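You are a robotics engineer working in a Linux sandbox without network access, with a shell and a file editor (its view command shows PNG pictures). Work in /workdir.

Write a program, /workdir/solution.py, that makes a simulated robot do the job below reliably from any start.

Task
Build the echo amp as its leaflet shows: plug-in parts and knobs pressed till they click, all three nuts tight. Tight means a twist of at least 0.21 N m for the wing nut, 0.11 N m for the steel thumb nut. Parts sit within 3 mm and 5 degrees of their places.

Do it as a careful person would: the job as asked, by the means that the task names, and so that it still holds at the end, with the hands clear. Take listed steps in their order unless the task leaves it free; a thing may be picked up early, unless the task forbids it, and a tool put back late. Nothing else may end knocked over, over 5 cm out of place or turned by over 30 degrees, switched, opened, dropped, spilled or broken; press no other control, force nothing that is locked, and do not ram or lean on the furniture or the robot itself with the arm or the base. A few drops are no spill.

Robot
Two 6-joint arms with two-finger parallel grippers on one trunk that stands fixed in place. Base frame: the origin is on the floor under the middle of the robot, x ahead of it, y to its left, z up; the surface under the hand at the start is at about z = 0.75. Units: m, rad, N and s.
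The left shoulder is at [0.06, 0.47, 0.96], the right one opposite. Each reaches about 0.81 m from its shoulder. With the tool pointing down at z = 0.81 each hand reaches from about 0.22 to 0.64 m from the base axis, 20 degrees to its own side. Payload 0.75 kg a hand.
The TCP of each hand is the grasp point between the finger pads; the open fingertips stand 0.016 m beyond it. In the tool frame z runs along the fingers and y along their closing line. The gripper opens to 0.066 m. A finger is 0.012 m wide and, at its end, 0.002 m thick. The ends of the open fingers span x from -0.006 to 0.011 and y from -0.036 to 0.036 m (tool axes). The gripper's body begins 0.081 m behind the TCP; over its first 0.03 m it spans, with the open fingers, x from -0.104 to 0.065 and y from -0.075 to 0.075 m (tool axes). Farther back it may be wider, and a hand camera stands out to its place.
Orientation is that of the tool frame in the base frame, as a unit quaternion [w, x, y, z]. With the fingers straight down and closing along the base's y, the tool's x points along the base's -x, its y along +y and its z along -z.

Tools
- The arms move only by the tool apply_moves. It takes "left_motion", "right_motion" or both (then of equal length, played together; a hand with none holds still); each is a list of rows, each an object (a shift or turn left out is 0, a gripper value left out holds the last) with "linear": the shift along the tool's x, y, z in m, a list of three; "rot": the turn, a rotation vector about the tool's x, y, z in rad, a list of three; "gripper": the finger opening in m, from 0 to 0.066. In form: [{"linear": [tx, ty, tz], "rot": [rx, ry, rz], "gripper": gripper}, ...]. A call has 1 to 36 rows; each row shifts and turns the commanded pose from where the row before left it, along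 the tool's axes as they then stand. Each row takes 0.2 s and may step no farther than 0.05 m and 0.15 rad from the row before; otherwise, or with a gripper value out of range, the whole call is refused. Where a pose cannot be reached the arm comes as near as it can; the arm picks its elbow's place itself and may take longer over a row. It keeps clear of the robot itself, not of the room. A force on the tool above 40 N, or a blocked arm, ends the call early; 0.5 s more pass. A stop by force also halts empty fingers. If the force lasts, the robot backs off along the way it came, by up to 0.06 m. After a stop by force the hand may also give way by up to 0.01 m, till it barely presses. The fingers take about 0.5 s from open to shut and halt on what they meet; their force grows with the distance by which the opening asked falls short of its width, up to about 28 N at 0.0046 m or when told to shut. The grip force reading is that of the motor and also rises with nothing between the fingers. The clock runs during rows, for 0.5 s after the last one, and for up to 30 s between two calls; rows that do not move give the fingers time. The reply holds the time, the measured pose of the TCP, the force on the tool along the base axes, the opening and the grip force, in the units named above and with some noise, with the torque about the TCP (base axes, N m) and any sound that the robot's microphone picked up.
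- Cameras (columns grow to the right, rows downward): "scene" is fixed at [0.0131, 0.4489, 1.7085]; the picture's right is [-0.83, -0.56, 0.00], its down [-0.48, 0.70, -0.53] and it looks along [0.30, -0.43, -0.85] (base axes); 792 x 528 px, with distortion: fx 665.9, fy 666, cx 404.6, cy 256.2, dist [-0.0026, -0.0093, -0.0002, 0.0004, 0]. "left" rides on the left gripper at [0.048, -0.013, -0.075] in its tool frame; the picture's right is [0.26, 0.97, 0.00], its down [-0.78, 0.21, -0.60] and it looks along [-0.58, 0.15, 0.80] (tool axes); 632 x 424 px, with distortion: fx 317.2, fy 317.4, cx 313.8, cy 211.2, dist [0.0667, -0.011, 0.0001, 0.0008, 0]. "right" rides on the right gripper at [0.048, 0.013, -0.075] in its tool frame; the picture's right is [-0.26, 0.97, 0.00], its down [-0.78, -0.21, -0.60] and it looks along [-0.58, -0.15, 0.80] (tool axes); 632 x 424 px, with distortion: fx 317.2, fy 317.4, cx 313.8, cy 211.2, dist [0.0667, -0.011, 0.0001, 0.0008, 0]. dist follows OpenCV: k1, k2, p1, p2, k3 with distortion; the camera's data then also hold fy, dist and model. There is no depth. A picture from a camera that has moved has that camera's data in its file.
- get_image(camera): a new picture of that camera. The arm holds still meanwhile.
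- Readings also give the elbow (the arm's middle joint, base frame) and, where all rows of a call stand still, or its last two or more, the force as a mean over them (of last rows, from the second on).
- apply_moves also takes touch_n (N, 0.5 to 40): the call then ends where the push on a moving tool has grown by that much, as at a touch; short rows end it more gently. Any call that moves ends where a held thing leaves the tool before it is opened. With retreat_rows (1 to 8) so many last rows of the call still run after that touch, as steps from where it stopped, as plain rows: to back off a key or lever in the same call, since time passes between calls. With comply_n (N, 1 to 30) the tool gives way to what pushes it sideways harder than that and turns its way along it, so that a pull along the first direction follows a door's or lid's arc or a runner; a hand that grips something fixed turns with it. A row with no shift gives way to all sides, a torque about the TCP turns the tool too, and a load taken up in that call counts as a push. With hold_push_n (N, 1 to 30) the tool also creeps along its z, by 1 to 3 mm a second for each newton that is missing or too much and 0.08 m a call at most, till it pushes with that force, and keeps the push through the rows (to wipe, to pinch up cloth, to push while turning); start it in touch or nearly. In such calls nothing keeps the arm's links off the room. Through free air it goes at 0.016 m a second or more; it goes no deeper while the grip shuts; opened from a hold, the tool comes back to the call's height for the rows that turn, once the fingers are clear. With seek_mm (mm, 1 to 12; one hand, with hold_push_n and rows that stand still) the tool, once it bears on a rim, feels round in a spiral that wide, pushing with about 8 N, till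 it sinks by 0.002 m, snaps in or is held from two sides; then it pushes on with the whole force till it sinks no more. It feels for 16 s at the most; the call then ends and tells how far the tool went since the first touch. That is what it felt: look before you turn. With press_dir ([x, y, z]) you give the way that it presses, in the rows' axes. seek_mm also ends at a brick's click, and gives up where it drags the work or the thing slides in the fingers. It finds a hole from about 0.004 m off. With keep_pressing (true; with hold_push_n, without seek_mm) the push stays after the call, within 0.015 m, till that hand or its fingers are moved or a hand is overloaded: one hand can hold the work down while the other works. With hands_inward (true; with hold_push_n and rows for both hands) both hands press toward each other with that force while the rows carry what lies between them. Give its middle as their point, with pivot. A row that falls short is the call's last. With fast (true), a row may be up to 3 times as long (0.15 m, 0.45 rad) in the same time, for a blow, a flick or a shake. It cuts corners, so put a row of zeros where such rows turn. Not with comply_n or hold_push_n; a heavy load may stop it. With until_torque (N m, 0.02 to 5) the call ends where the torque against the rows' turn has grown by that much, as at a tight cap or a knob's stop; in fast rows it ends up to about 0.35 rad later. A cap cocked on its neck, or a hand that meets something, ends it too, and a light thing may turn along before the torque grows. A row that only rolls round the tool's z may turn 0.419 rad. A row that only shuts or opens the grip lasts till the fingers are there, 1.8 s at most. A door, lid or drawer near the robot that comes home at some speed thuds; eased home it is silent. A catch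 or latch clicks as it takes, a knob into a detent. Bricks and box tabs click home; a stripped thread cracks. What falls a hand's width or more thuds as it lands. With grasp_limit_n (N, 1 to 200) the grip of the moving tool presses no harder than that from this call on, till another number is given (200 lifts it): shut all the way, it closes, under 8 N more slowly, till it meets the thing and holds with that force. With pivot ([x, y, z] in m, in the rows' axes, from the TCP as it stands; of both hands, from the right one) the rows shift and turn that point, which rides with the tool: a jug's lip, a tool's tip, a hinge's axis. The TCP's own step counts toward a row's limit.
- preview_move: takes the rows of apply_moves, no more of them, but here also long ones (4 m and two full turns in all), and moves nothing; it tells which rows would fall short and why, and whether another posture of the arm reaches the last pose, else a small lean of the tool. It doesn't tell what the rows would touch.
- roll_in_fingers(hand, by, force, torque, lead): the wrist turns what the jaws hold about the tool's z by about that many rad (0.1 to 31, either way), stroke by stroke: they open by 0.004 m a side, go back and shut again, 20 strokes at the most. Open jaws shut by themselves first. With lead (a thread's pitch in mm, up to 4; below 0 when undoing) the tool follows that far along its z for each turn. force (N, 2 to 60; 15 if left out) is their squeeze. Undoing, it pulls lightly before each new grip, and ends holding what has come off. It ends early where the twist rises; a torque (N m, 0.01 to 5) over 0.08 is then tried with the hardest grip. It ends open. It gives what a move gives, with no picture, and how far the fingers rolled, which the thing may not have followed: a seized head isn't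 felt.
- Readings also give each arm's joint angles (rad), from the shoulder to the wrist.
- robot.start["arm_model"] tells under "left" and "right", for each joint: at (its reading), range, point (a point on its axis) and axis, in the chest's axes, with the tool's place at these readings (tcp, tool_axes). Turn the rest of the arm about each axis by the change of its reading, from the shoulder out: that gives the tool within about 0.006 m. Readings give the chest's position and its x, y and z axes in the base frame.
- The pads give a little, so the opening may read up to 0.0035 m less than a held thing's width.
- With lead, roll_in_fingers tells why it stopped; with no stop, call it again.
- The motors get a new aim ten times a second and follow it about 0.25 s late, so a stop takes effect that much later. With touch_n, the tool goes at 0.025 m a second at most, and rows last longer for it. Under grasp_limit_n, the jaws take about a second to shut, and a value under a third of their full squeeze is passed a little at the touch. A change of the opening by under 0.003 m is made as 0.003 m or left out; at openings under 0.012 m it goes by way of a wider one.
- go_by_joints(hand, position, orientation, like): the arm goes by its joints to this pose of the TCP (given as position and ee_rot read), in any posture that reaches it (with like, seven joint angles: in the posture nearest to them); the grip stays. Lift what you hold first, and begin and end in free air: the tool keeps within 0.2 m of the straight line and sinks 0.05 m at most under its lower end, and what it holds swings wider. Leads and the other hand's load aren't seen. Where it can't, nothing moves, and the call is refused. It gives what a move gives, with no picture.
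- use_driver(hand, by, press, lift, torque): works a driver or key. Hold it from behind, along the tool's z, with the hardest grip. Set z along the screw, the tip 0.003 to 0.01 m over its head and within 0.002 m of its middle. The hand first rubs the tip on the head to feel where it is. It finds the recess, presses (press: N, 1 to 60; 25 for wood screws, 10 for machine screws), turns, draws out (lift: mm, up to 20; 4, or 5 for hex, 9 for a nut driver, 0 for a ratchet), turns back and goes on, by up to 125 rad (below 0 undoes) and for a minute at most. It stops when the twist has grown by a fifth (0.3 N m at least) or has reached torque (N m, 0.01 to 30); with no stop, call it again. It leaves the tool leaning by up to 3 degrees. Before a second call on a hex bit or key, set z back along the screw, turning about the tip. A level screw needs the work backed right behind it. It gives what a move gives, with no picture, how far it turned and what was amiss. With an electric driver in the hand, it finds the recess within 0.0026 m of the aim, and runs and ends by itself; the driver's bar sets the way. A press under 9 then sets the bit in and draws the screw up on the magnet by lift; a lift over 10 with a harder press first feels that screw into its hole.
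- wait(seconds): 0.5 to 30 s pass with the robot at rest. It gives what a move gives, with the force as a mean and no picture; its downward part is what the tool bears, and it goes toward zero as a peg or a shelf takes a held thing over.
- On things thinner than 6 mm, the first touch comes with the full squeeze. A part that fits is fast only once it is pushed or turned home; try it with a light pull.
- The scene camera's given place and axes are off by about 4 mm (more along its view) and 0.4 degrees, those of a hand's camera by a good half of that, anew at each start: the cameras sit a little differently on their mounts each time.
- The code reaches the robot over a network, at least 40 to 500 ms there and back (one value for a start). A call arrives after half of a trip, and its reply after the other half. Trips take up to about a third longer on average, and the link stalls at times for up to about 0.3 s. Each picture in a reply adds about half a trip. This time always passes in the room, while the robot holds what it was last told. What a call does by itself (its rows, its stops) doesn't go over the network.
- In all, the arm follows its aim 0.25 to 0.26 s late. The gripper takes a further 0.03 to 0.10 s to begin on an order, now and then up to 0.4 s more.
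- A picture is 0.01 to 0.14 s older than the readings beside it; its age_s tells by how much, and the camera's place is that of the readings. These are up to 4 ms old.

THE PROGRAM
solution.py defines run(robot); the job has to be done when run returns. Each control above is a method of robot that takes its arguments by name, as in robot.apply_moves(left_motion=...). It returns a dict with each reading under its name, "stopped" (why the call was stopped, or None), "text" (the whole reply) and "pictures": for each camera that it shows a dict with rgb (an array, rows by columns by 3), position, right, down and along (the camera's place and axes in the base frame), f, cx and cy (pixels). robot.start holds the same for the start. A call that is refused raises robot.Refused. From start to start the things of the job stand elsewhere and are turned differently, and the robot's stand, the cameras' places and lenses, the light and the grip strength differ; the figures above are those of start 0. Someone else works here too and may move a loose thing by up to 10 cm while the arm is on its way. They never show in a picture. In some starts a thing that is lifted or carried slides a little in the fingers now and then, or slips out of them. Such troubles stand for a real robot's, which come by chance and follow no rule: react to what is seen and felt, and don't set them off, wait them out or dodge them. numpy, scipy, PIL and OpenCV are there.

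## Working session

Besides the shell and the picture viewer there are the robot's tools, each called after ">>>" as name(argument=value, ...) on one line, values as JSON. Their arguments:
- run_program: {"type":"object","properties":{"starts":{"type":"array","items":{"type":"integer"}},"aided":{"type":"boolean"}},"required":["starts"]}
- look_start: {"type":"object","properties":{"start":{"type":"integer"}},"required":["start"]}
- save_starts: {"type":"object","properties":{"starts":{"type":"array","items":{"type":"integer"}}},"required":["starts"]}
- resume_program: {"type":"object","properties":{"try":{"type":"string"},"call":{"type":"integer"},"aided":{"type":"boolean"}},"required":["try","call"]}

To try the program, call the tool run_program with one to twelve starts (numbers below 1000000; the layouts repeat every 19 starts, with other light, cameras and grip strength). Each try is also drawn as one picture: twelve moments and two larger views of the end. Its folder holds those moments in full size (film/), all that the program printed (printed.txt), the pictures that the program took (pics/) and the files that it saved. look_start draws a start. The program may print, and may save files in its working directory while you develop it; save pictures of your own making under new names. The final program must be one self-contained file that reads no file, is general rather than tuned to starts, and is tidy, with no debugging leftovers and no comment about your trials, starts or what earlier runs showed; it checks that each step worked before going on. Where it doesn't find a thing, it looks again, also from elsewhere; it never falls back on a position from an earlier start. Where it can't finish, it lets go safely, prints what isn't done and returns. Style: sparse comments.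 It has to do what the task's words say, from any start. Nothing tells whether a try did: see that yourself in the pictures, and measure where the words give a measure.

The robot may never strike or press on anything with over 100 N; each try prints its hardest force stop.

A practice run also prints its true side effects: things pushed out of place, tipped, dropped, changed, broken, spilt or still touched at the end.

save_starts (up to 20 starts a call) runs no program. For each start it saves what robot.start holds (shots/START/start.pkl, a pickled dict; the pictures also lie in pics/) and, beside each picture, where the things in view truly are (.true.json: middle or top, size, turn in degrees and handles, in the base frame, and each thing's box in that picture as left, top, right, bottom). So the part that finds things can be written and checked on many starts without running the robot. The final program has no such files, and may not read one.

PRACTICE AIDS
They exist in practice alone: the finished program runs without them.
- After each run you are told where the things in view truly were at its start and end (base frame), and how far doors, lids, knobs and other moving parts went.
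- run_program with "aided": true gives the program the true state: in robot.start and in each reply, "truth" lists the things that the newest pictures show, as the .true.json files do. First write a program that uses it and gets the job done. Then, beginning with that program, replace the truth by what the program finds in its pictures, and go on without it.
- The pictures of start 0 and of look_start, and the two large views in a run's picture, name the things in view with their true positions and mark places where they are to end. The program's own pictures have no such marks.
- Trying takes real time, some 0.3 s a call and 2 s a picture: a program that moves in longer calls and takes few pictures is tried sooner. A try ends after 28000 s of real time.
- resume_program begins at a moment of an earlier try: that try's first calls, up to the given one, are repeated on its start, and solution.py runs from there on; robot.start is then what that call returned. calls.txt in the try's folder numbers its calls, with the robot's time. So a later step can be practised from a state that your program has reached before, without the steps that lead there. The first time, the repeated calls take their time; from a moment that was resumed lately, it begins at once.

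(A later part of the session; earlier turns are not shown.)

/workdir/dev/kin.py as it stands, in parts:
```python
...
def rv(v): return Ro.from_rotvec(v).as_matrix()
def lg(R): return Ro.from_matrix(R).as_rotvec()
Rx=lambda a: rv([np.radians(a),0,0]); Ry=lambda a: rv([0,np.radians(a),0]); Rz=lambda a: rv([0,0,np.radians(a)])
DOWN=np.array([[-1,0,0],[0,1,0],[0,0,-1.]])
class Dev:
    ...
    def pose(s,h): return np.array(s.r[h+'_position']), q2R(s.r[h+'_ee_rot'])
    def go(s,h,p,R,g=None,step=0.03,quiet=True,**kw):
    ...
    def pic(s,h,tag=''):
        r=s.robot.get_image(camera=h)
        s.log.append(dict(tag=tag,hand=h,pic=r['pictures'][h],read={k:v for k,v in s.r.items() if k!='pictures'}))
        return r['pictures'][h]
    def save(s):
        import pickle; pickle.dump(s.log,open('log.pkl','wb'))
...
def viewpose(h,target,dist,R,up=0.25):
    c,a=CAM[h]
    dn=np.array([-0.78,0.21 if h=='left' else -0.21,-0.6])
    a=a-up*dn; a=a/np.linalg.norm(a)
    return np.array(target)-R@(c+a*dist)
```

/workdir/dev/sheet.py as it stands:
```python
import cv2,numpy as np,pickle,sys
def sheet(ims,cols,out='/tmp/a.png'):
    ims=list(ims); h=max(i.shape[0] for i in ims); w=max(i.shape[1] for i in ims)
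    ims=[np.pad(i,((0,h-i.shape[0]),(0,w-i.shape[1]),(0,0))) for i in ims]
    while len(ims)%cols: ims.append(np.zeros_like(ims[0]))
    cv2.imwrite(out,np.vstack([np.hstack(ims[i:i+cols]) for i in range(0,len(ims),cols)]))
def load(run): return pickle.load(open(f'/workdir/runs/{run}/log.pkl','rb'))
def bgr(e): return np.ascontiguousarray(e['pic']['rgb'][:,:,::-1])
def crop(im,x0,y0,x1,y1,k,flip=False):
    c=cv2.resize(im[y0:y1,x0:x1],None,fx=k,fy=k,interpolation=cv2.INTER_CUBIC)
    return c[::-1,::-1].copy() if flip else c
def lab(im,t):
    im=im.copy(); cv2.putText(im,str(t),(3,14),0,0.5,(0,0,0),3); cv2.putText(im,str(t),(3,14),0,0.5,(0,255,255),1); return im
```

View /tmp/a.png

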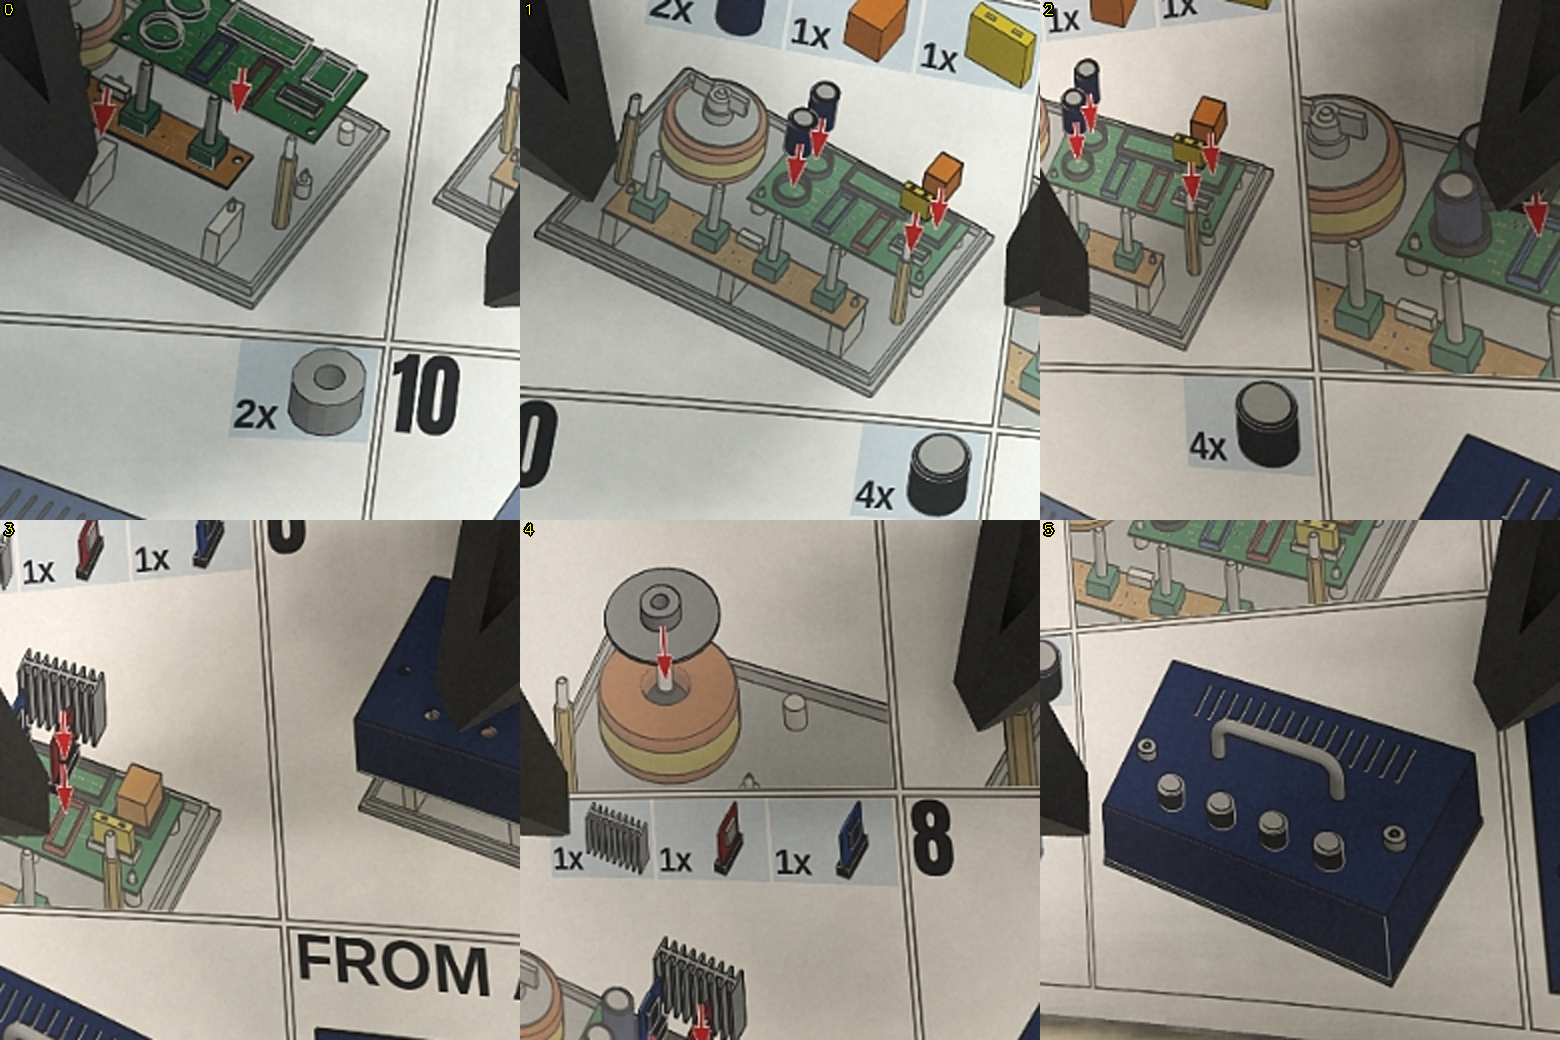

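```bash
cd /workdir/dev
cat > meas.py <<'EOF'
from sheet import *
from kin import *
def KD(p): return np.array([[p['f'],0,p['cx']],[0,p['fy'],p['cy']],[0,0,1.]]),np.array(p['dist'],float)
def unflip(uv,x0,y0,x1,y1,k,ox=0,oy=0):
    uv=np.array(uv,float)-[ox,oy]
    return np.c_[x1-0.5-(uv[:,0]+0.5)/k,y1-0.5-(uv[:,1]+0.5)/k]
def pnp(p,X,uv):
    K,D=KD(p); ok,r,t=cv2.solvePnP(np.array(X,float),np.array(uv,float),K,D,flags=cv2.SOLVEPNP_SQPNP)
    r,t=cv2.solvePnPRefineLM(np.array(X,float),np.array(uv,float),K,D,r,t)
    e=cv2.projectPoints(np.array(X,float),r,t,K,D)[0][:,0]-uv
    return rv(r.ravel()),t.ravel(),np.abs(e).max()
def ray(p,R,t,uv):
    K,D=KD(p); n=cv2.undistortPoints(np.array(uv,float).reshape(-1,1,2),K,D)[:,0]
    return -R.T@t, np.c_[n,np.ones(len(n))]@R
def onz(p,R,t,uv,z):
    o,d=ray(p,R,t,uv); return o+d*((z-o[2])/d[:,2])[:,None]
def tri(obs):
    A=np.zeros((3,3));b=np.zeros(3)
    for o,d in obs:
        d=d.ravel()/np.linalg.norm(d);M=np.eye(3)-np.outer(d,d);A+=M;b+=M@o
    x=np.linalg.solve(A,b)
    return x,max(np.linalg.norm(np.cross(x-o,d.ravel()/np.linalg.norm(d))) for o,d in obs)
EOF
python3 -c "
from meas import *
L=load('003_start0')
u=lambda a,ox=0,oy=0: unflip(a,130,0,500,260,2,ox,oy)
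p=L[0]['pic']
R,t,e=pnp(p,[[-58,-28,0],[58,-28,0],[58,28,0],[-58,28,0]],u([[126,416],[661,393],[622,162],[160,164]])); print(e,t)
print(onz(p,R,t,u([[153,385],[635,367]]),0))
for n,pts in dict(c1=[[180,213],[273,213],[226,174],[226,255]],c2=[[167,322],[270,320],[218,273],[218,372]],sink=[[312,158],[487,158],[495,228],[312,231]],relay=[[515,163],[611,252],[526,255]],blue=[[323,243],[371,243],[378,387],[324,389]],red=[[433,242],[481,242],[498,383],[444,384]],fuse=[[518,287],[618,285],[627,329],[523,332]]).items():
    print(n,onz(p,R,t,u(pts),5)[:,:2].round(1).tolist())
Rc=np.array([p['right'],p['down'],p['along']])
print(np.degrees(lg(Rc.T@R@Rz(90))))
"

```

```text
3.283870992156494 [ -6.415  -41.6931 151.5424]
[[-54.0136 -22.1597   0.    ]
 [ 53.1863 -21.4179   0.    ]]
c1 [[-50.8, 13.7], [-29.5, 13.3], [-41.0, 22.8], [-39.7, 3.9]]
c2 [[-51.3, -9.9], [-29.3, -10.2], [-41.2, -0.0], [-39.7, -20.2]]
sink [[-20.5, 26.6], [23.0, 26.4], [23.2, 9.1], [-20.3, 8.9]]
relay [[29.9, 25.0], [50.2, 3.2], [29.8, 2.7]]
blue [[-17.7, 6.1], [-6.6, 5.9], [-5.8, -24.2], [-17.4, -24.2]]
red [[8.0, 6.0], [19.5, 5.8], [20.2, -24.0], [8.4, -24.0]]
fuse [[27.0, -4.4], [50.5, -4.2], [50.7, -13.6], [27.0, -14.0]]
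[ 0.5357 -4.9618 -1.1673]
```

```bash
cd /workdir/dev; cat >> kin.py <<'EOF'
SH={'left':np.array([0.06,0.47,0.96]),'right':np.array([0.06,-0.47,0.96])}
SG={'left':np.array([-1,1,1,-1,1,-1.]),'right':np.ones(6)}
UP=np.array([0.05955,0,0.3]);FORE=0.3;TOOL=0.1997
LO=np.array([-3.05,-1.81,0.035,-3.05,-1.83,-3.05]);HI=np.array([3.05,1.22,3.1,3.05,2.199,3.05])
def rz(a): c,s=np.cos(a),np.sin(a); return np.array([[c,-s,0],[s,c,0],[0,0,1.]])
def ry(a): c,s=np.cos(a),np.sin(a); return np.array([[c,0,s],[0,1.,0],[-s,0,c]])
def qof(h,r): return np.array(r[h+'_joint angles'])[[0,1,3,4,5,6]]*SG[h]
def fk(h,q):
    R1=rz(q[0]);R2=R1@ry(q[1]);R3=R2@ry(q[2]);R=R3@rz(q[3])@ry(q[4])@rz(q[5])
    return SH[h]+R2@UP+R3[:,2]*FORE+R[:,2]*TOOL,R
def ik(h,p,R):
    w=np.array(p)-R[:,2]*TOOL-SH[h]; q0=np.arctan2(w[1],w[0]); r=np.hypot(w[0],w[1]); D=np.linalg.norm(w); L=np.linalg.norm(UP)
    if D>=L+FORE-0.003: return None
    b=np.arctan2(UP[0],UP[2]); e=np.arccos((D*D-L*L-FORE**2)/(2*L*FORE))
    q1=np.arctan2(r,w[2])-np.arctan2(FORE*np.sin(e),L+FORE*np.cos(e))-b; q2=e+b
    M=(rz(q0)@ry(q1+q2)).T@R
    q=np.array([q0,q1,q2,np.arctan2(M[1,2],M[0,2]),np.arccos(M[2,2]),np.arctan2(M[2,1],-M[2,0])])
    return q if (q>LO).all() and (q<HI).all() else None
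def goc(s,h,p,R,g=None,step=0.03,**kw):
    p0,R0=s.cmd[h]
    w=lg(R0.T@R); d=np.array(p)-p0
    n=int(max(1,np.ceil(np.linalg.norm(d)/step),np.ceil(np.linalg.norm(w)/0.14)))
    rows=[];Rc=R0
    for i in range(n):
        row={'linear':list(Rc.T@d/n),'rot':list(w/n)}
        if g is not None: row['gripper']=g
        rows.append(row); Rc=Rc@rv(w/n)
    r=s.r=s.robot.apply_moves(**{h+'_motion':rows},**kw)
    p1,R1=s.pose(h); s.cmd[h]=(np.array(p,float),R) if not r['stopped'] else (p1,R1)
    if r['stopped'] or np.linalg.norm(p1-p)>0.02:
        print(h,'err',np.round((p1-p)*1000,1),np.round(np.degrees(lg(R1@R.T)),2),r['stopped'],r['time'],r[h+'_contact_force'],r['text'][:200] if not r['stopped'] else '')
    return r
Dev.go=goc
_pic=Dev.pic
def pic2(s,h,tag=''):
    p=_pic(s,h,tag); s.log[-1]['cmd']=dict(s.cmd); return p
Dev.pic=pic2
EOF
cd ..; cat > solution.py <<'EOF'
import sys,json; sys.path.insert(0,'/workdir/dev')
from kin import *
def run(robot):
    d=Dev(robot); t0=time.time()
    T={t['name']:np.array(t['centre']) for t in robot.start['truth']['things']} if isinstance(robot.start['truth'],dict) else {t['name']:np.array(t['centre']) for t in robot.start['truth']}
    for h in('left','right'):
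        q=qof(h,d.r); print(fk(h,q)[0]-d.pose(h)[0], ik(h,*d.pose(h))-q)
    rng=np.random.default_rng(1)
    home={'left':[0.3,0.35,1.0],'right':[0.3,-0.35,1.0]}
    for h in home: d.go(h,home[h],DOWN)
    for g in (0.066,0.04,0.02,0.0):
        for h in home:
            d.go(h,home[h],DOWN,g); d.go(h,home[h],DOWN); d.pic(h,'finger')
    d.go('right',[0.36,-0.1,0.98],DOWN,0.03)
    R=Rz(-95)@Ry(-50)@DOWN
    d.go('left',[0.36,0.25,1.0],R,0.066)
    d.go('left',viewpose('left',[0.36,-0.1,1.03],0.24,R,0.25),R)
    for a in (0,45,90,135,-45,-90):
        d.go('right',[0.36,-0.1,0.98],Rz(a)@DOWN); d.pic('left','grip')
    d.go('left',[0.36,0.25,1.0],R,0.066)
    for h in home: d.go(h,home[h],DOWN,0.066)
    for h in home:
        n=0
        while n<26:
            name='amplifier chassis' if n<16 else 'amplifier hood' if h=='left' else 'main board'
            tg=T[name]*[1,1,0]+[0,0,0.76 if name!='amplifier hood' else 0.8]
            az=np.degrees(np.arctan2(*(tg-SH[h])[[1,0]]))
            R=Rz(az+rng.uniform(-70,70))@Ry(rng.uniform(-25,20))@Rx(rng.uniform(-15,15))@DOWN
            p=viewpose(h,tg+rng.uniform(-.02,.02,3)*[1,1,0],rng.uniform(0.17,0.3) if name!='main board' else rng.uniform(0.15,0.2),R,0.3)
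            if p[2]<(0.88 if h=='left' else 0.85) or ik(h,p,R) is None or p[0]>0.5 or ik(h,p+[0,0,.03],R) is None: continue
            d.go(h,p,R); d.pic(h,name); n+=1
        d.go(h,home[h],DOWN)
    print(time.time()-t0); d.save()
EOF
```

```text
(no output)
```

>>> run_program(starts=[0], aided=true)

```text
start 0: the program ran to its end; ended at 176 s after 150 calls; force stops 0; side effects: none; picture: runs/005_start0/film.png
truly, at the start (base frame, m): amplifier chassis middle [0.466, -0.03, 0.786], turned -88.0 degrees; ring transformer middle [0.346, 0.15, 0.763], turned -51.0 degrees; clamp disc middle [0.307, -0.032, 0.754], turned -39.0 degrees; main board middle [0.513, -0.228, 0.764], turned -90.0 degrees; tone board middle [0.512, -0.314, 0.772], turned 0.0 degrees; amplifier hood middle [0.488, 0.214, 0.795], turned 89.0 degrees; wing nut middle [0.394, 0.392, 0.757], turned -120.0 degrees; capacitor middle [0.454, -0.504, 0.758], turned 93.0 degrees; capacitor middle [0.373, -0.202, 0.758], turned 28.0 degrees; heat sink middle [0.578, -0.266, 0.757], turned -21.0 degrees; relay middle [0.313, -0.348, 0.758], turned 6.0 degrees; blue player module middle [0.311, -0.207, 0.769], turned -108.0 degrees; red radio module middle [0.297, -0.25, 0.769], turned -108.0 degrees; flat fuse middle [0.597, -0.384, 0.753], turned 28.0 degrees; steel thumb nut middle [0.325, -0.513, 0.755], turned -107.0 degrees; steel thumb nut middle [0.387, -0.346, 0.755], turned -18.0 degrees
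truly, at the end (base frame, m): amplifier chassis middle [0.466, -0.03, 0.786], turned -88.0 degrees; ring transformer middle [0.346, 0.15, 0.763], turned -51.0 degrees; clamp disc middle [0.307, -0.032, 0.754], turned -39.0 degrees; main board middle [0.513, -0.228, 0.764], turned -90.0 degrees; tone board middle [0.512, -0.314, 0.772], turned 0.0 degrees; amplifier hood middle [0.46, 0.224, 0.795], turned 89.0 degrees; wing nut middle [0.394, 0.392, 0.757], turned -120.0 degrees; capacitor middle [0.454, -0.504, 0.758], turned 93.0 degrees; capacitor middle [0.373, -0.202, 0.758], turned 28.0 degrees; heat sink middle [0.578, -0.266, 0.757], turned -21.0 degrees; relay middle [0.313, -0.348, 0.758], turned 6.0 degrees; blue player module middle [0.311, -0.207, 0.769], turned -108.0 degrees; red radio module middle [0.297, -0.25, 0.769], turned -108.0 degrees; flat fuse middle [0.597, -0.384, 0.753], turned 28.0 degrees; steel thumb nut middle [0.325, -0.513, 0.755], turned -107.0 degrees; steel thumb nut middle [0.387, -0.346, 0.755], turned -18.0 degrees
[0.0005 0.0002 0.0003] [-0.0013 -0.      0.0009  0.0005 -0.0001 -0.0002]
[ 0.0002  0.     -0.0001] [-0.     -0.0017  0.002   0.0005 -0.0021  0.0009]
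95.75703978538513
```

```bash
cd /workdir/dev; python3 -c "
from sheet import *
L=load('005_start0')
sheet([lab(bgr(L[i]),i) for i in (1,3,5,7)],2)
sheet([lab(crop(bgr(L[i]),190,0,450,300,2,True),i) for i in range(8,14)],3,'/tmp/b.png')
"
```

```text
(no output)
```

View /tmp/a.png

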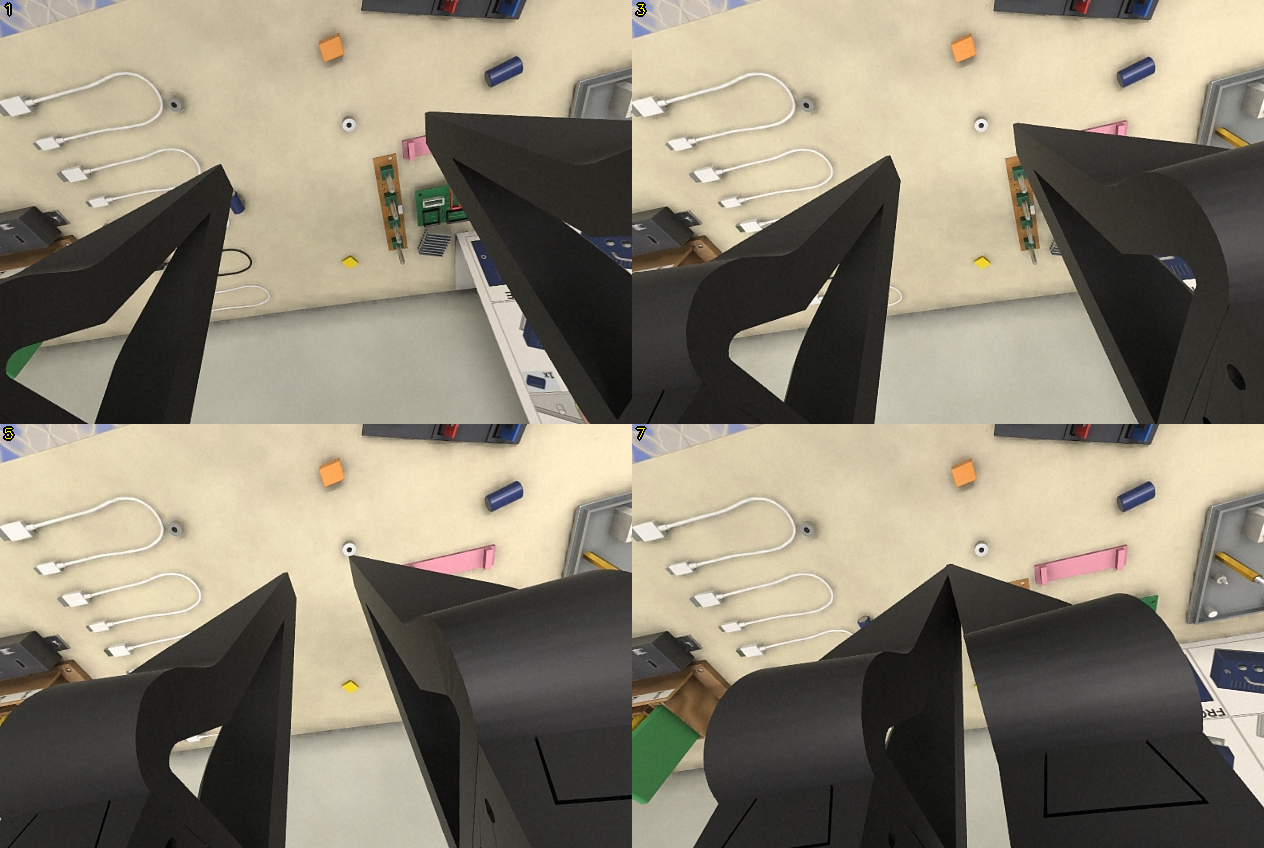

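View /tmp/b.png

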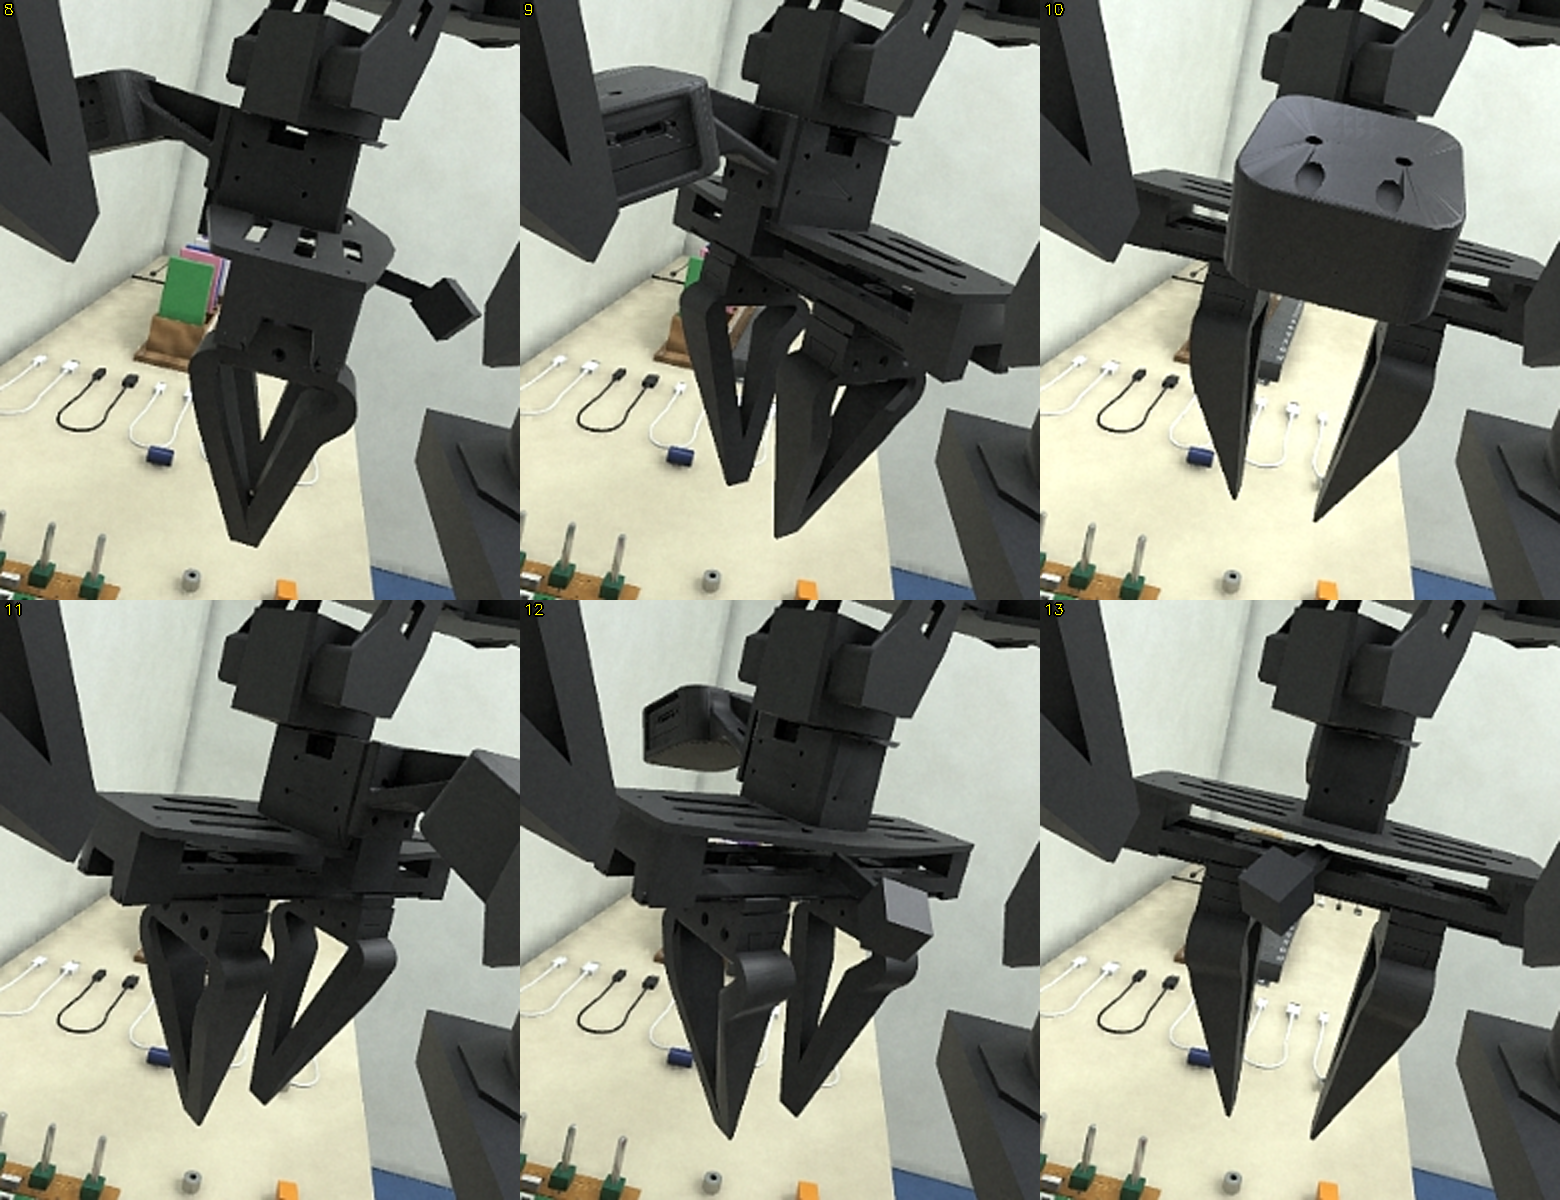

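```bash
cd /workdir/dev; python3 -c "
from meas import *
L=load('005_start0')
def toolcam(e):
    h=e['hand'];p=e['pic'];R=q2R(e['read'][h+'_ee_rot']);P=np.array(e['read'][h+'_position'])
    Rc=np.array([p['right'],p['down'],p['along']])@R
    c=R.T@(np.array(p['position'])-P)*1000
    return Rc,-Rc@c,c
for i in range(8): print(L[i]['read'][L[i]['hand']+'_finger_gap'],toolcam(L[i])[2],toolcam(L[i])[0].ravel())
def T(name,s,obs):
    o=[]
    for i,uv in obs.items():
        R,t,_=toolcam(L[i]);a,d=ray(L[i]['pic'],R,t,[uv]);g=L[i]['read']['right_finger_gap']*1000
        o.append((a-[0,s*g/2,0],d))
    print(name,*tri(o))
T('A',-1,{1:(221,165),3:(257,156),5:(288,149),7:(317,141)})
T('B',-1,{1:(232,190),3:(267,180),5:(296,173)})
T('A+',1,{1:(426,113),3:(383,123),5:(350,132)})
T('B+',1,{1:(426,138),3:(383,148),5:(351,156)})
T('apex',-1,{1:(214,196),3:(252,189),5:(283,180)})
T('knee outer',-1,{1:(62,258),3:(110,240),5:(166,228)})
T('knee inner',-1,{1:(127,270),3:(182,255),5:(224,243),7:(267,232)})
T('knee inner+',1,{1:(577,164),3:(476,186),5:(422,199)})
T('win',-1,{1:(104,321),3:(174,305),5:(221,302),7:(266,297)})
# other-hand view
u=lambda a,ox=0,oy=0: unflip(a,190,0,450,300,2,ox,oy)
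for i,ox,oy,axis,val,pts in [(8,0,0,1,None,[[230,542,16],[256,546,16],[190,370,30],[205,345,30],[355,400,30],[322,445,30],[215,345,75],[350,365,75],[232,268,75],[370,285,75],[395,245,40],[480,315,13],[445,342,13],[455,278,13],[75,155,20],[80,80,20],[240,108,15],[360,122,15],[345,230,15],[420,85,20]])]:
    e=L[i];p=e['pic'];R=q2R(e['read']['right_ee_rot']);P=np.array(e['read']['right_position'])*1000
    Rc=np.array([p['right'],p['down'],p['along']])@R;c=R.T@(np.array(p['position'])*1000-P)
    pts=np.array(pts,float);o,d=ray(p,Rc,-Rc@c,u(pts[:,:2],ox,oy))
    X=o+d*((pts[:,2]-o[1])/d[:,1])[:,None];print((X-[X[:2,0].mean()-2.5,0,X[:2,2].mean()-16]).round(0).tolist())
e=L[13];p=e['pic'];R=q2R(e['read']['right_ee_rot']);P=np.array(e['read']['right_position'])*1000
Rc=np.array([p['right'],p['down'],p['along']])@R;c=R.T@(np.array(p['position'])*1000-P)
pts=np.array([[1228,1115,3],[1312,1137,3],[1190,965,25],[1228,950,25],[1420,1022,25],[1378,985,25],[1200,870,15],[1440,925,15],[1135,820,18],[1140,775,18],[1240,880,55],[1312,895,55],[1280,935,55]],float)
o,d=ray(p,Rc,-Rc@c,u(pts[:,:2],1040,600));X=o+d*((pts[:,2]-o[0])/d[:,0])[:,None];print((X-[0,X[:2,1].mean(),X[:2,2].mean()-16]).round(0).tolist())
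e=L[9];p=e['pic'];R=q2R(e['read']['right_ee_rot']);P=np.array(e['read']['right_position'])*1000
"

```

```text
0.066 [ 47.4762 -12.3186 -75.4616] [ 0.2555  0.9668 -0.0002 -0.7744  0.2045 -0.5988 -0.5788  0.1532  0.8009]
0.066 [ 47.6756  12.2048 -75.5048] [-0.2563  0.9666 -0.0006 -0.7749 -0.2057 -0.5978 -0.5779 -0.1527  0.8017]
0.04 [ 47.4781 -12.297  -75.4622] [ 0.256   0.9666 -0.0005 -0.7743  0.2048 -0.5988 -0.5786  0.1538  0.8009]
0.04 [ 47.7752  12.2046 -75.3046] [-0.2566  0.9665 -0.0007 -0.775  -0.2061 -0.5975 -0.5776 -0.1527  0.8019]
0.0201 [ 47.5777 -12.2968 -75.3619] [ 0.2562  0.9666 -0.0003 -0.7741  0.205  -0.5989 -0.5788  0.1538  0.8008]
0.0201 [ 47.7752  12.2046 -75.3046] [-0.2568  0.9664 -0.0008 -0.7751 -0.2064 -0.5972 -0.5773 -0.1526  0.8021]
0.0 [ 47.5269 -12.297  -75.4567] [ 0.2564  0.9665 -0.0006 -0.7751  0.2054 -0.5976 -0.5774  0.1538  0.8018]
0.0 [ 47.6257  12.2051 -75.2101] [-0.2571  0.9664 -0.0015 -0.774  -0.2068 -0.5984 -0.5786 -0.1526  0.8013]
A [ 6.5917  2.5735 18.1229] 0.29173514963596997
B [-1.6922  3.15   15.9817] 0.6110915140332509
A+ [ 6.4685  3.0846 19.3255] 0.30729434756411655
B+ [ 0.1358  1.799  15.7663] 0.20521277153421486
apex [1.1669 0.1416 8.32  ] 0.35406294880412503
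knee outer [ 17.0928 -14.9326 -28.9461] 1.2861867369587312
knee inner [  7.8944  -8.0145 -25.2972] 1.17048900502887
knee inner+ [ 13.8055  11.4131 -30.8776] 0.8613371580312884
win [  4.7172  -7.5917 -37.336 ] 1.1904784526977958
[[-2.0, 16.0, 16.0], [7.0, 16.0, 16.0], [-26.0, 30.0, -46.0], [-22.0, 30.0, -55.0], [29.0, 30.0, -48.0], [21.0, 30.0, -31.0], [-14.0, 75.0, -72.0], [20.0, 75.0, -74.0], [-14.0, 75.0, -92.0], [21.0, 75.0, -95.0], [30.0, 40.0, -102.0], [66.0, 13.0, -80.0], [57.0, 13.0, -68.0], [56.0, 13.0, -91.0], [-80.0, 20.0, -107.0], [-83.0, 20.0, -132.0], [-28.0, 15.0, -134.0], [13.0, 15.0, -137.0], [16.0, 15.0, -100.0], [30.0, 20.0, -152.0]]
[[3.0, 16.0, 16.0], [3.0, -16.0, 16.0], [25.0, 36.0, -45.0], [25.0, 25.0, -53.0], [25.0, -42.0, -44.0], [25.0, -26.0, -53.0], [15.0, 41.0, -75.0], [15.0, -44.0, -74.0], [18.0, 66.0, -88.0], [18.0, 67.0, -104.0], [55.0, 21.0, -85.0], [55.0, 0.0, -85.0], [55.0, 7.0, -72.0]]
```

```bash
cd /workdir/dev; python3 -c "
from sheet import *
L=load('005_start0')
sheet([lab(cv2.resize(bgr(L[i])[::-1,::-1],None,fx=.42,fy=.42,interpolation=cv2.INTER_AREA),i) for i in range(14,len(L)) if L[i]['tag']!='main board'],6)
"

```

```text
(no output)
```

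View /tmp/a.png

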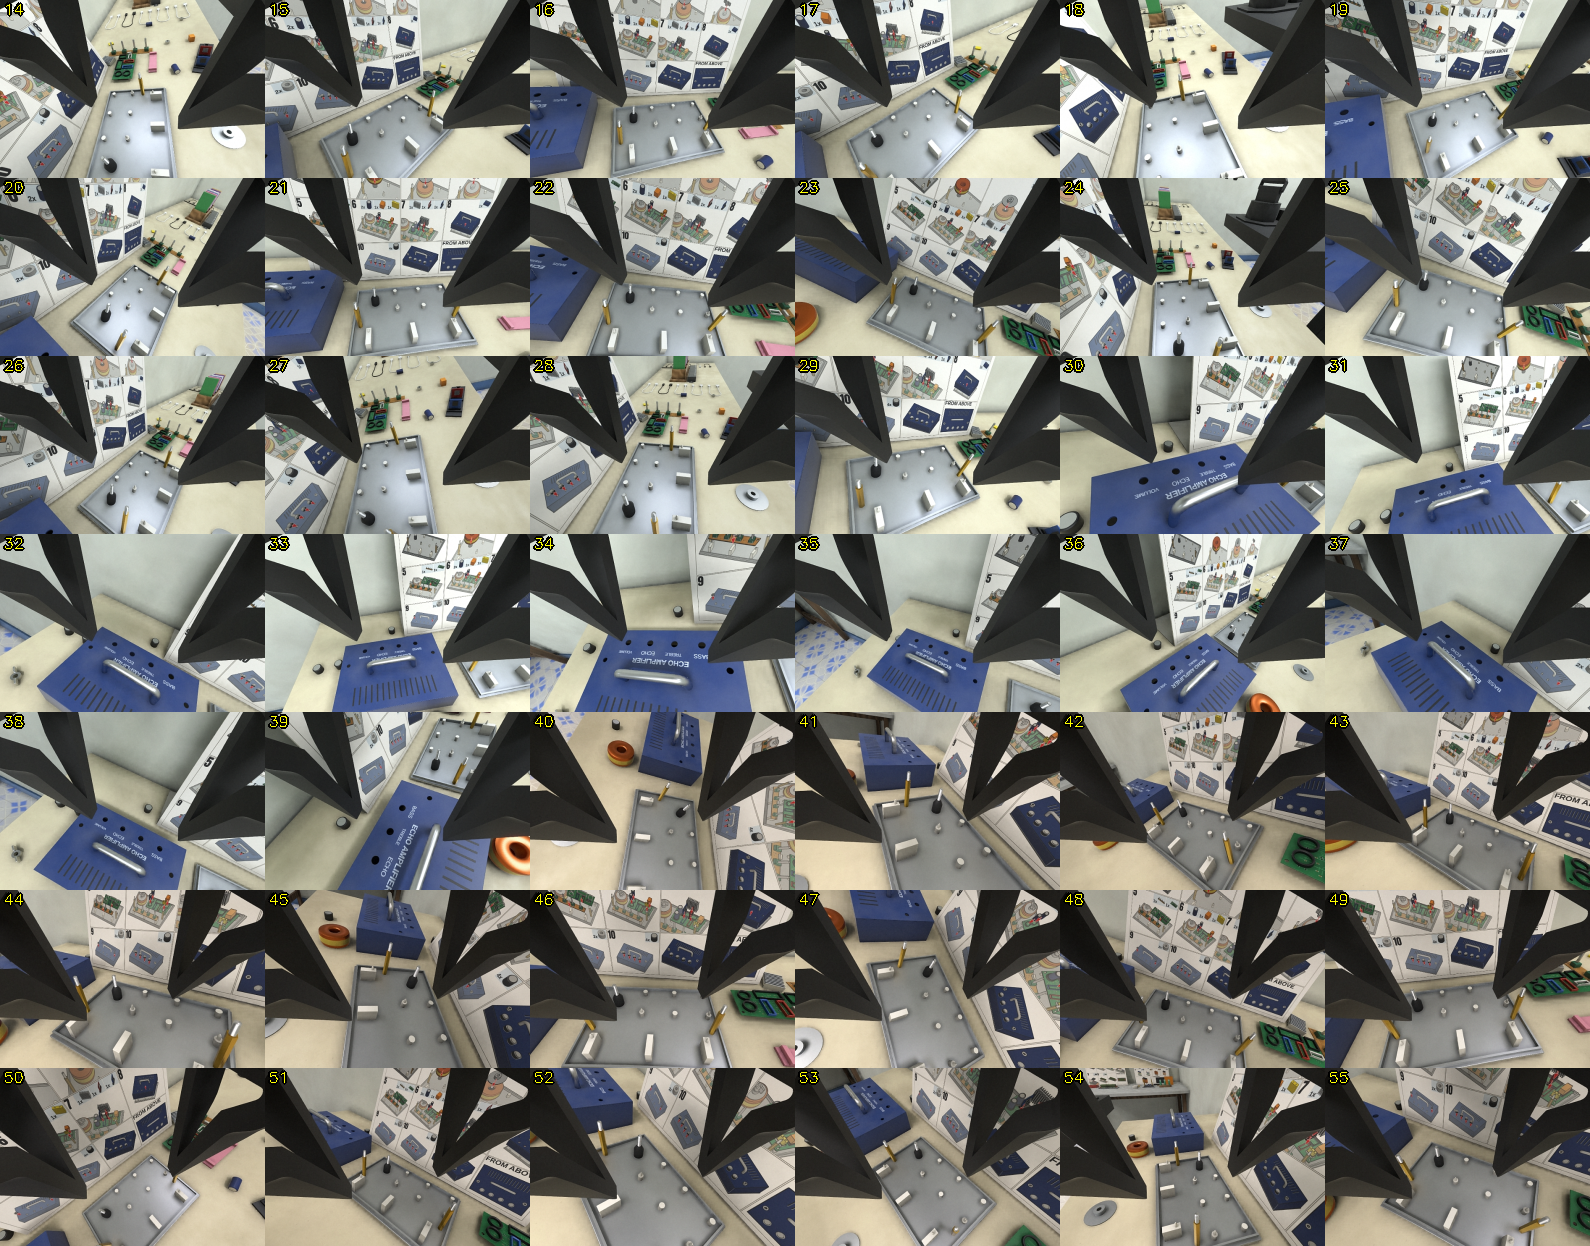

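```bash
cd /workdir/dev; python3 -c "
from sheet import *
L=load('005_start0')
sheet([lab(crop(bgr(L[i]),150,0,480,230,2.4,True),i) for i in (16,29,53,27)],2)
"

```

```text
(no output)
```

View /tmp/a.png

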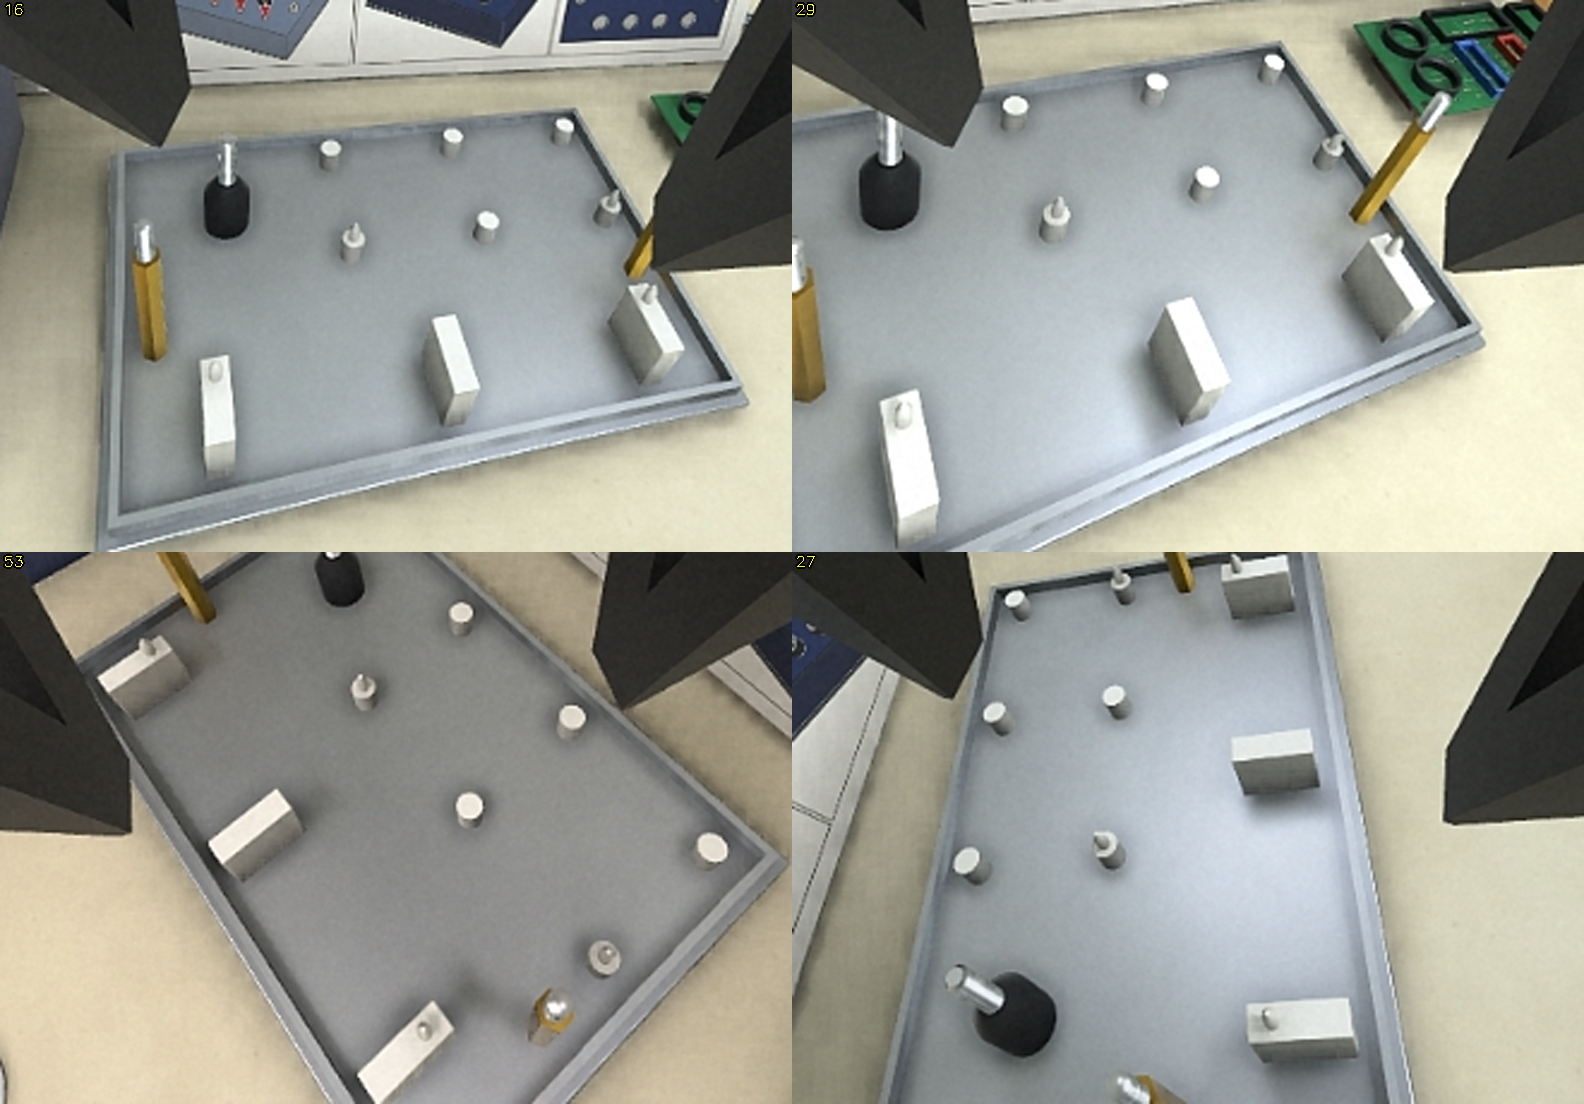

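```bash
cd /workdir/dev; python3 -c "
from meas import *
from scipy.optimize import least_squares
L=load('005_start0')
O={16:(0,0),29:(792,0),53:(0,552),27:(792,552)}
obs={
's1':{16:(330,148),29:(1015,104),53:(461,612),27:(967,859)},
's2':{16:(452,135),29:(1157,82),53:(572,716),27:(994,712)},
's3':{16:(565,125),29:(1274,62),53:(712,847),27:(1016,599)},
's5':{16:(487,219),29:(1207,176),53:(469,805),27:(1114,695)},
'pin4':{16:(354,223),29:(1060,198),53:(362,676),27:(1097,835)},
'pin6':{16:(616,191),29:(1338,136),53:(607,951)},
'bolt':{16:(227,141),27:(955,974)},
'postfoot':{16:(227,222),29:(889,208),53:(343,590),27:(1024,1025)},
'studL':{16:(143,226),27:(1125,1082)},
'studR':{29:(1445,96),53:(557,1001)},
'brassR':{29:(1424,124),53:(554,1012)},
'footR':{16:(635,272),29:(1360,217),53:(541,1035),27:(1186,586)},
'footL':{16:(154,354),29:(811,393),53:(205,616)},
'mid_bl':{16:(432,319),29:(1166,303),53:(277,790),27:(1232,762)},
'mid_fr':{16:(479,388),29:(1229,379),53:(224,866),27:(1310,730)},
'mid_foot':{16:(443,425),29:(1183,424)},
'L_bl':{16:(201,357),29:(880,399),27:(1248,1037)},
'L_fr':{16:(234,440),29:(939,502),27:(1349,998)},
'Lpin':{16:(215,362),29:(904,403),53:(146,638),27:(1270,1014)},
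'Rpin':{16:(652,286),29:(1398,238),53:(424,1026)},
'R_fr':{16:(683,346),29:(1432,301)},
'rim_fr':{16:(741,385),29:(1479,324)},
'rim_br':{16:(578,108),29:(1282,41),53:(778,856),27:(992,586)},
'rim_fl':{16:(108,528)},
'pl_fr':{16:(749,402),29:(1484,342)},
'pl_fl':{16:(96,552)},'pl_bl':{16:(111,156)},'pl_br':{53:(787,859)},
}
fixed={'pl_fr':[103.5,-69.5,2],'pl_fl':[-103.5,-69.5,2],'pl_bl':[-103.5,69.5,2],'pl_br':[103.5,69.5,2]}
del obs['rim_fl']
Rw=Rz(-88);tw=np.array([466,-30,750.])
cams={}
for i in O:
    p=L[i]['pic'];Rc=np.array([p['right'],p['down'],p['along']])@Rw;c=Rw.T@(np.array(p['position'])*1000-tw);cams[i]=np.r_[lg(Rc),-Rc@c]
names=[n for n in obs if n not in fixed]
UV={n:{i:unflip([uv],150,0,480,230,2.4,*O[i])[0] for i,uv in o.items()} for n,o in obs.items()}
X0=[tri([ray(L[i]['pic'],rv(cams[i][:3]),cams[i][3:],[uv]) for i,uv in UV[n].items()])[0] for n in names]
def f(x):
    r=[]
    X=dict(zip(names,x[24:].reshape(-1,3)));X.update(fixed)
    for n in obs:
        for i,uv in UV[n].items():
            c=x[:24].reshape(4,6)[list(O).index(i)]
            r+=list(cv2.projectPoints(np.array([X[n]],float),c[:3],c[3:],*KD(L[i]['pic']))[0].ravel()-uv)
    r+=[X['s1'][2]-X['s3'][2],X['s1'][2]-X['s5'][2],X['s1'][1]-X['s3'][1],X['footL'][2]-X['footR'][2]]
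    return np.array(r)
s=least_squares(f,np.r_[np.concatenate([cams[i] for i in O]),np.ravel(X0)],loss='soft_l1')
print(np.abs(s.fun).max(),s.fun.std())
for n,x in zip(names,s.x[24:].reshape(-1,3)): print(n,x.round(1))
for k,i in enumerate(O):
    c=s.x[6*k:6*k+6];print(i,np.degrees(lg(rv(c[:3]).T@rv(cams[i][:3]))).round(1),(-rv(c[:3]).T@c[3:]+rv(cams[i][:3]).T@cams[i][3:]).round(1))
"

```

```text
0.9796969768901818 0.33136713960801084
s1 [-18.7  52.5  12. ]
s2 [34.8 52.6 11.8]
s3 [88.2 52.3 11.9]
s5 [34.7  8.1 12.1]
pin4 [-18.6   8.8  19.1]
pin6 [88.  8. 19.]
bolt [-61.3  32.5  44.4]
postfoot [-62.5  31.2   0.4]
studL [-88.2 -15.7  65.3]
studR [ 89.  -16.8  67.7]
brassR [ 89.6 -16.7  53.5]
footR [ 90.2 -16.5   1. ]
footL [-88.6 -17.1   0.9]
mid_bl [ -2.9 -34.2  24. ]
mid_fr [  5.1 -58.1  23.5]
mid_foot [ -3.2 -58.4   3.4]
L_bl [-74.7 -34.1  25.2]
L_fr [-67.2 -58.3  23. ]
Lpin [-71.2 -39.6  31.6]
Rpin [ 71.9 -39.9  32.2]
R_fr [ 74.3 -58.8  26.5]
rim_fr [102.2 -65.2   5.8]
rim_br [101.2  65.4   8.5]
16 [-0.1 -0.3  0.5] [ 0.5 -4.6 -0.5]
29 [-0.3 -0.3  0.3] [-0.6 -3.3 -0.3]
53 [ 1.3 -1.8 -0.2] [ 1.1  0.2 -1.6]
27 [-1.4 -1.1  0.3] [-3.6  4.3  0.3]
```

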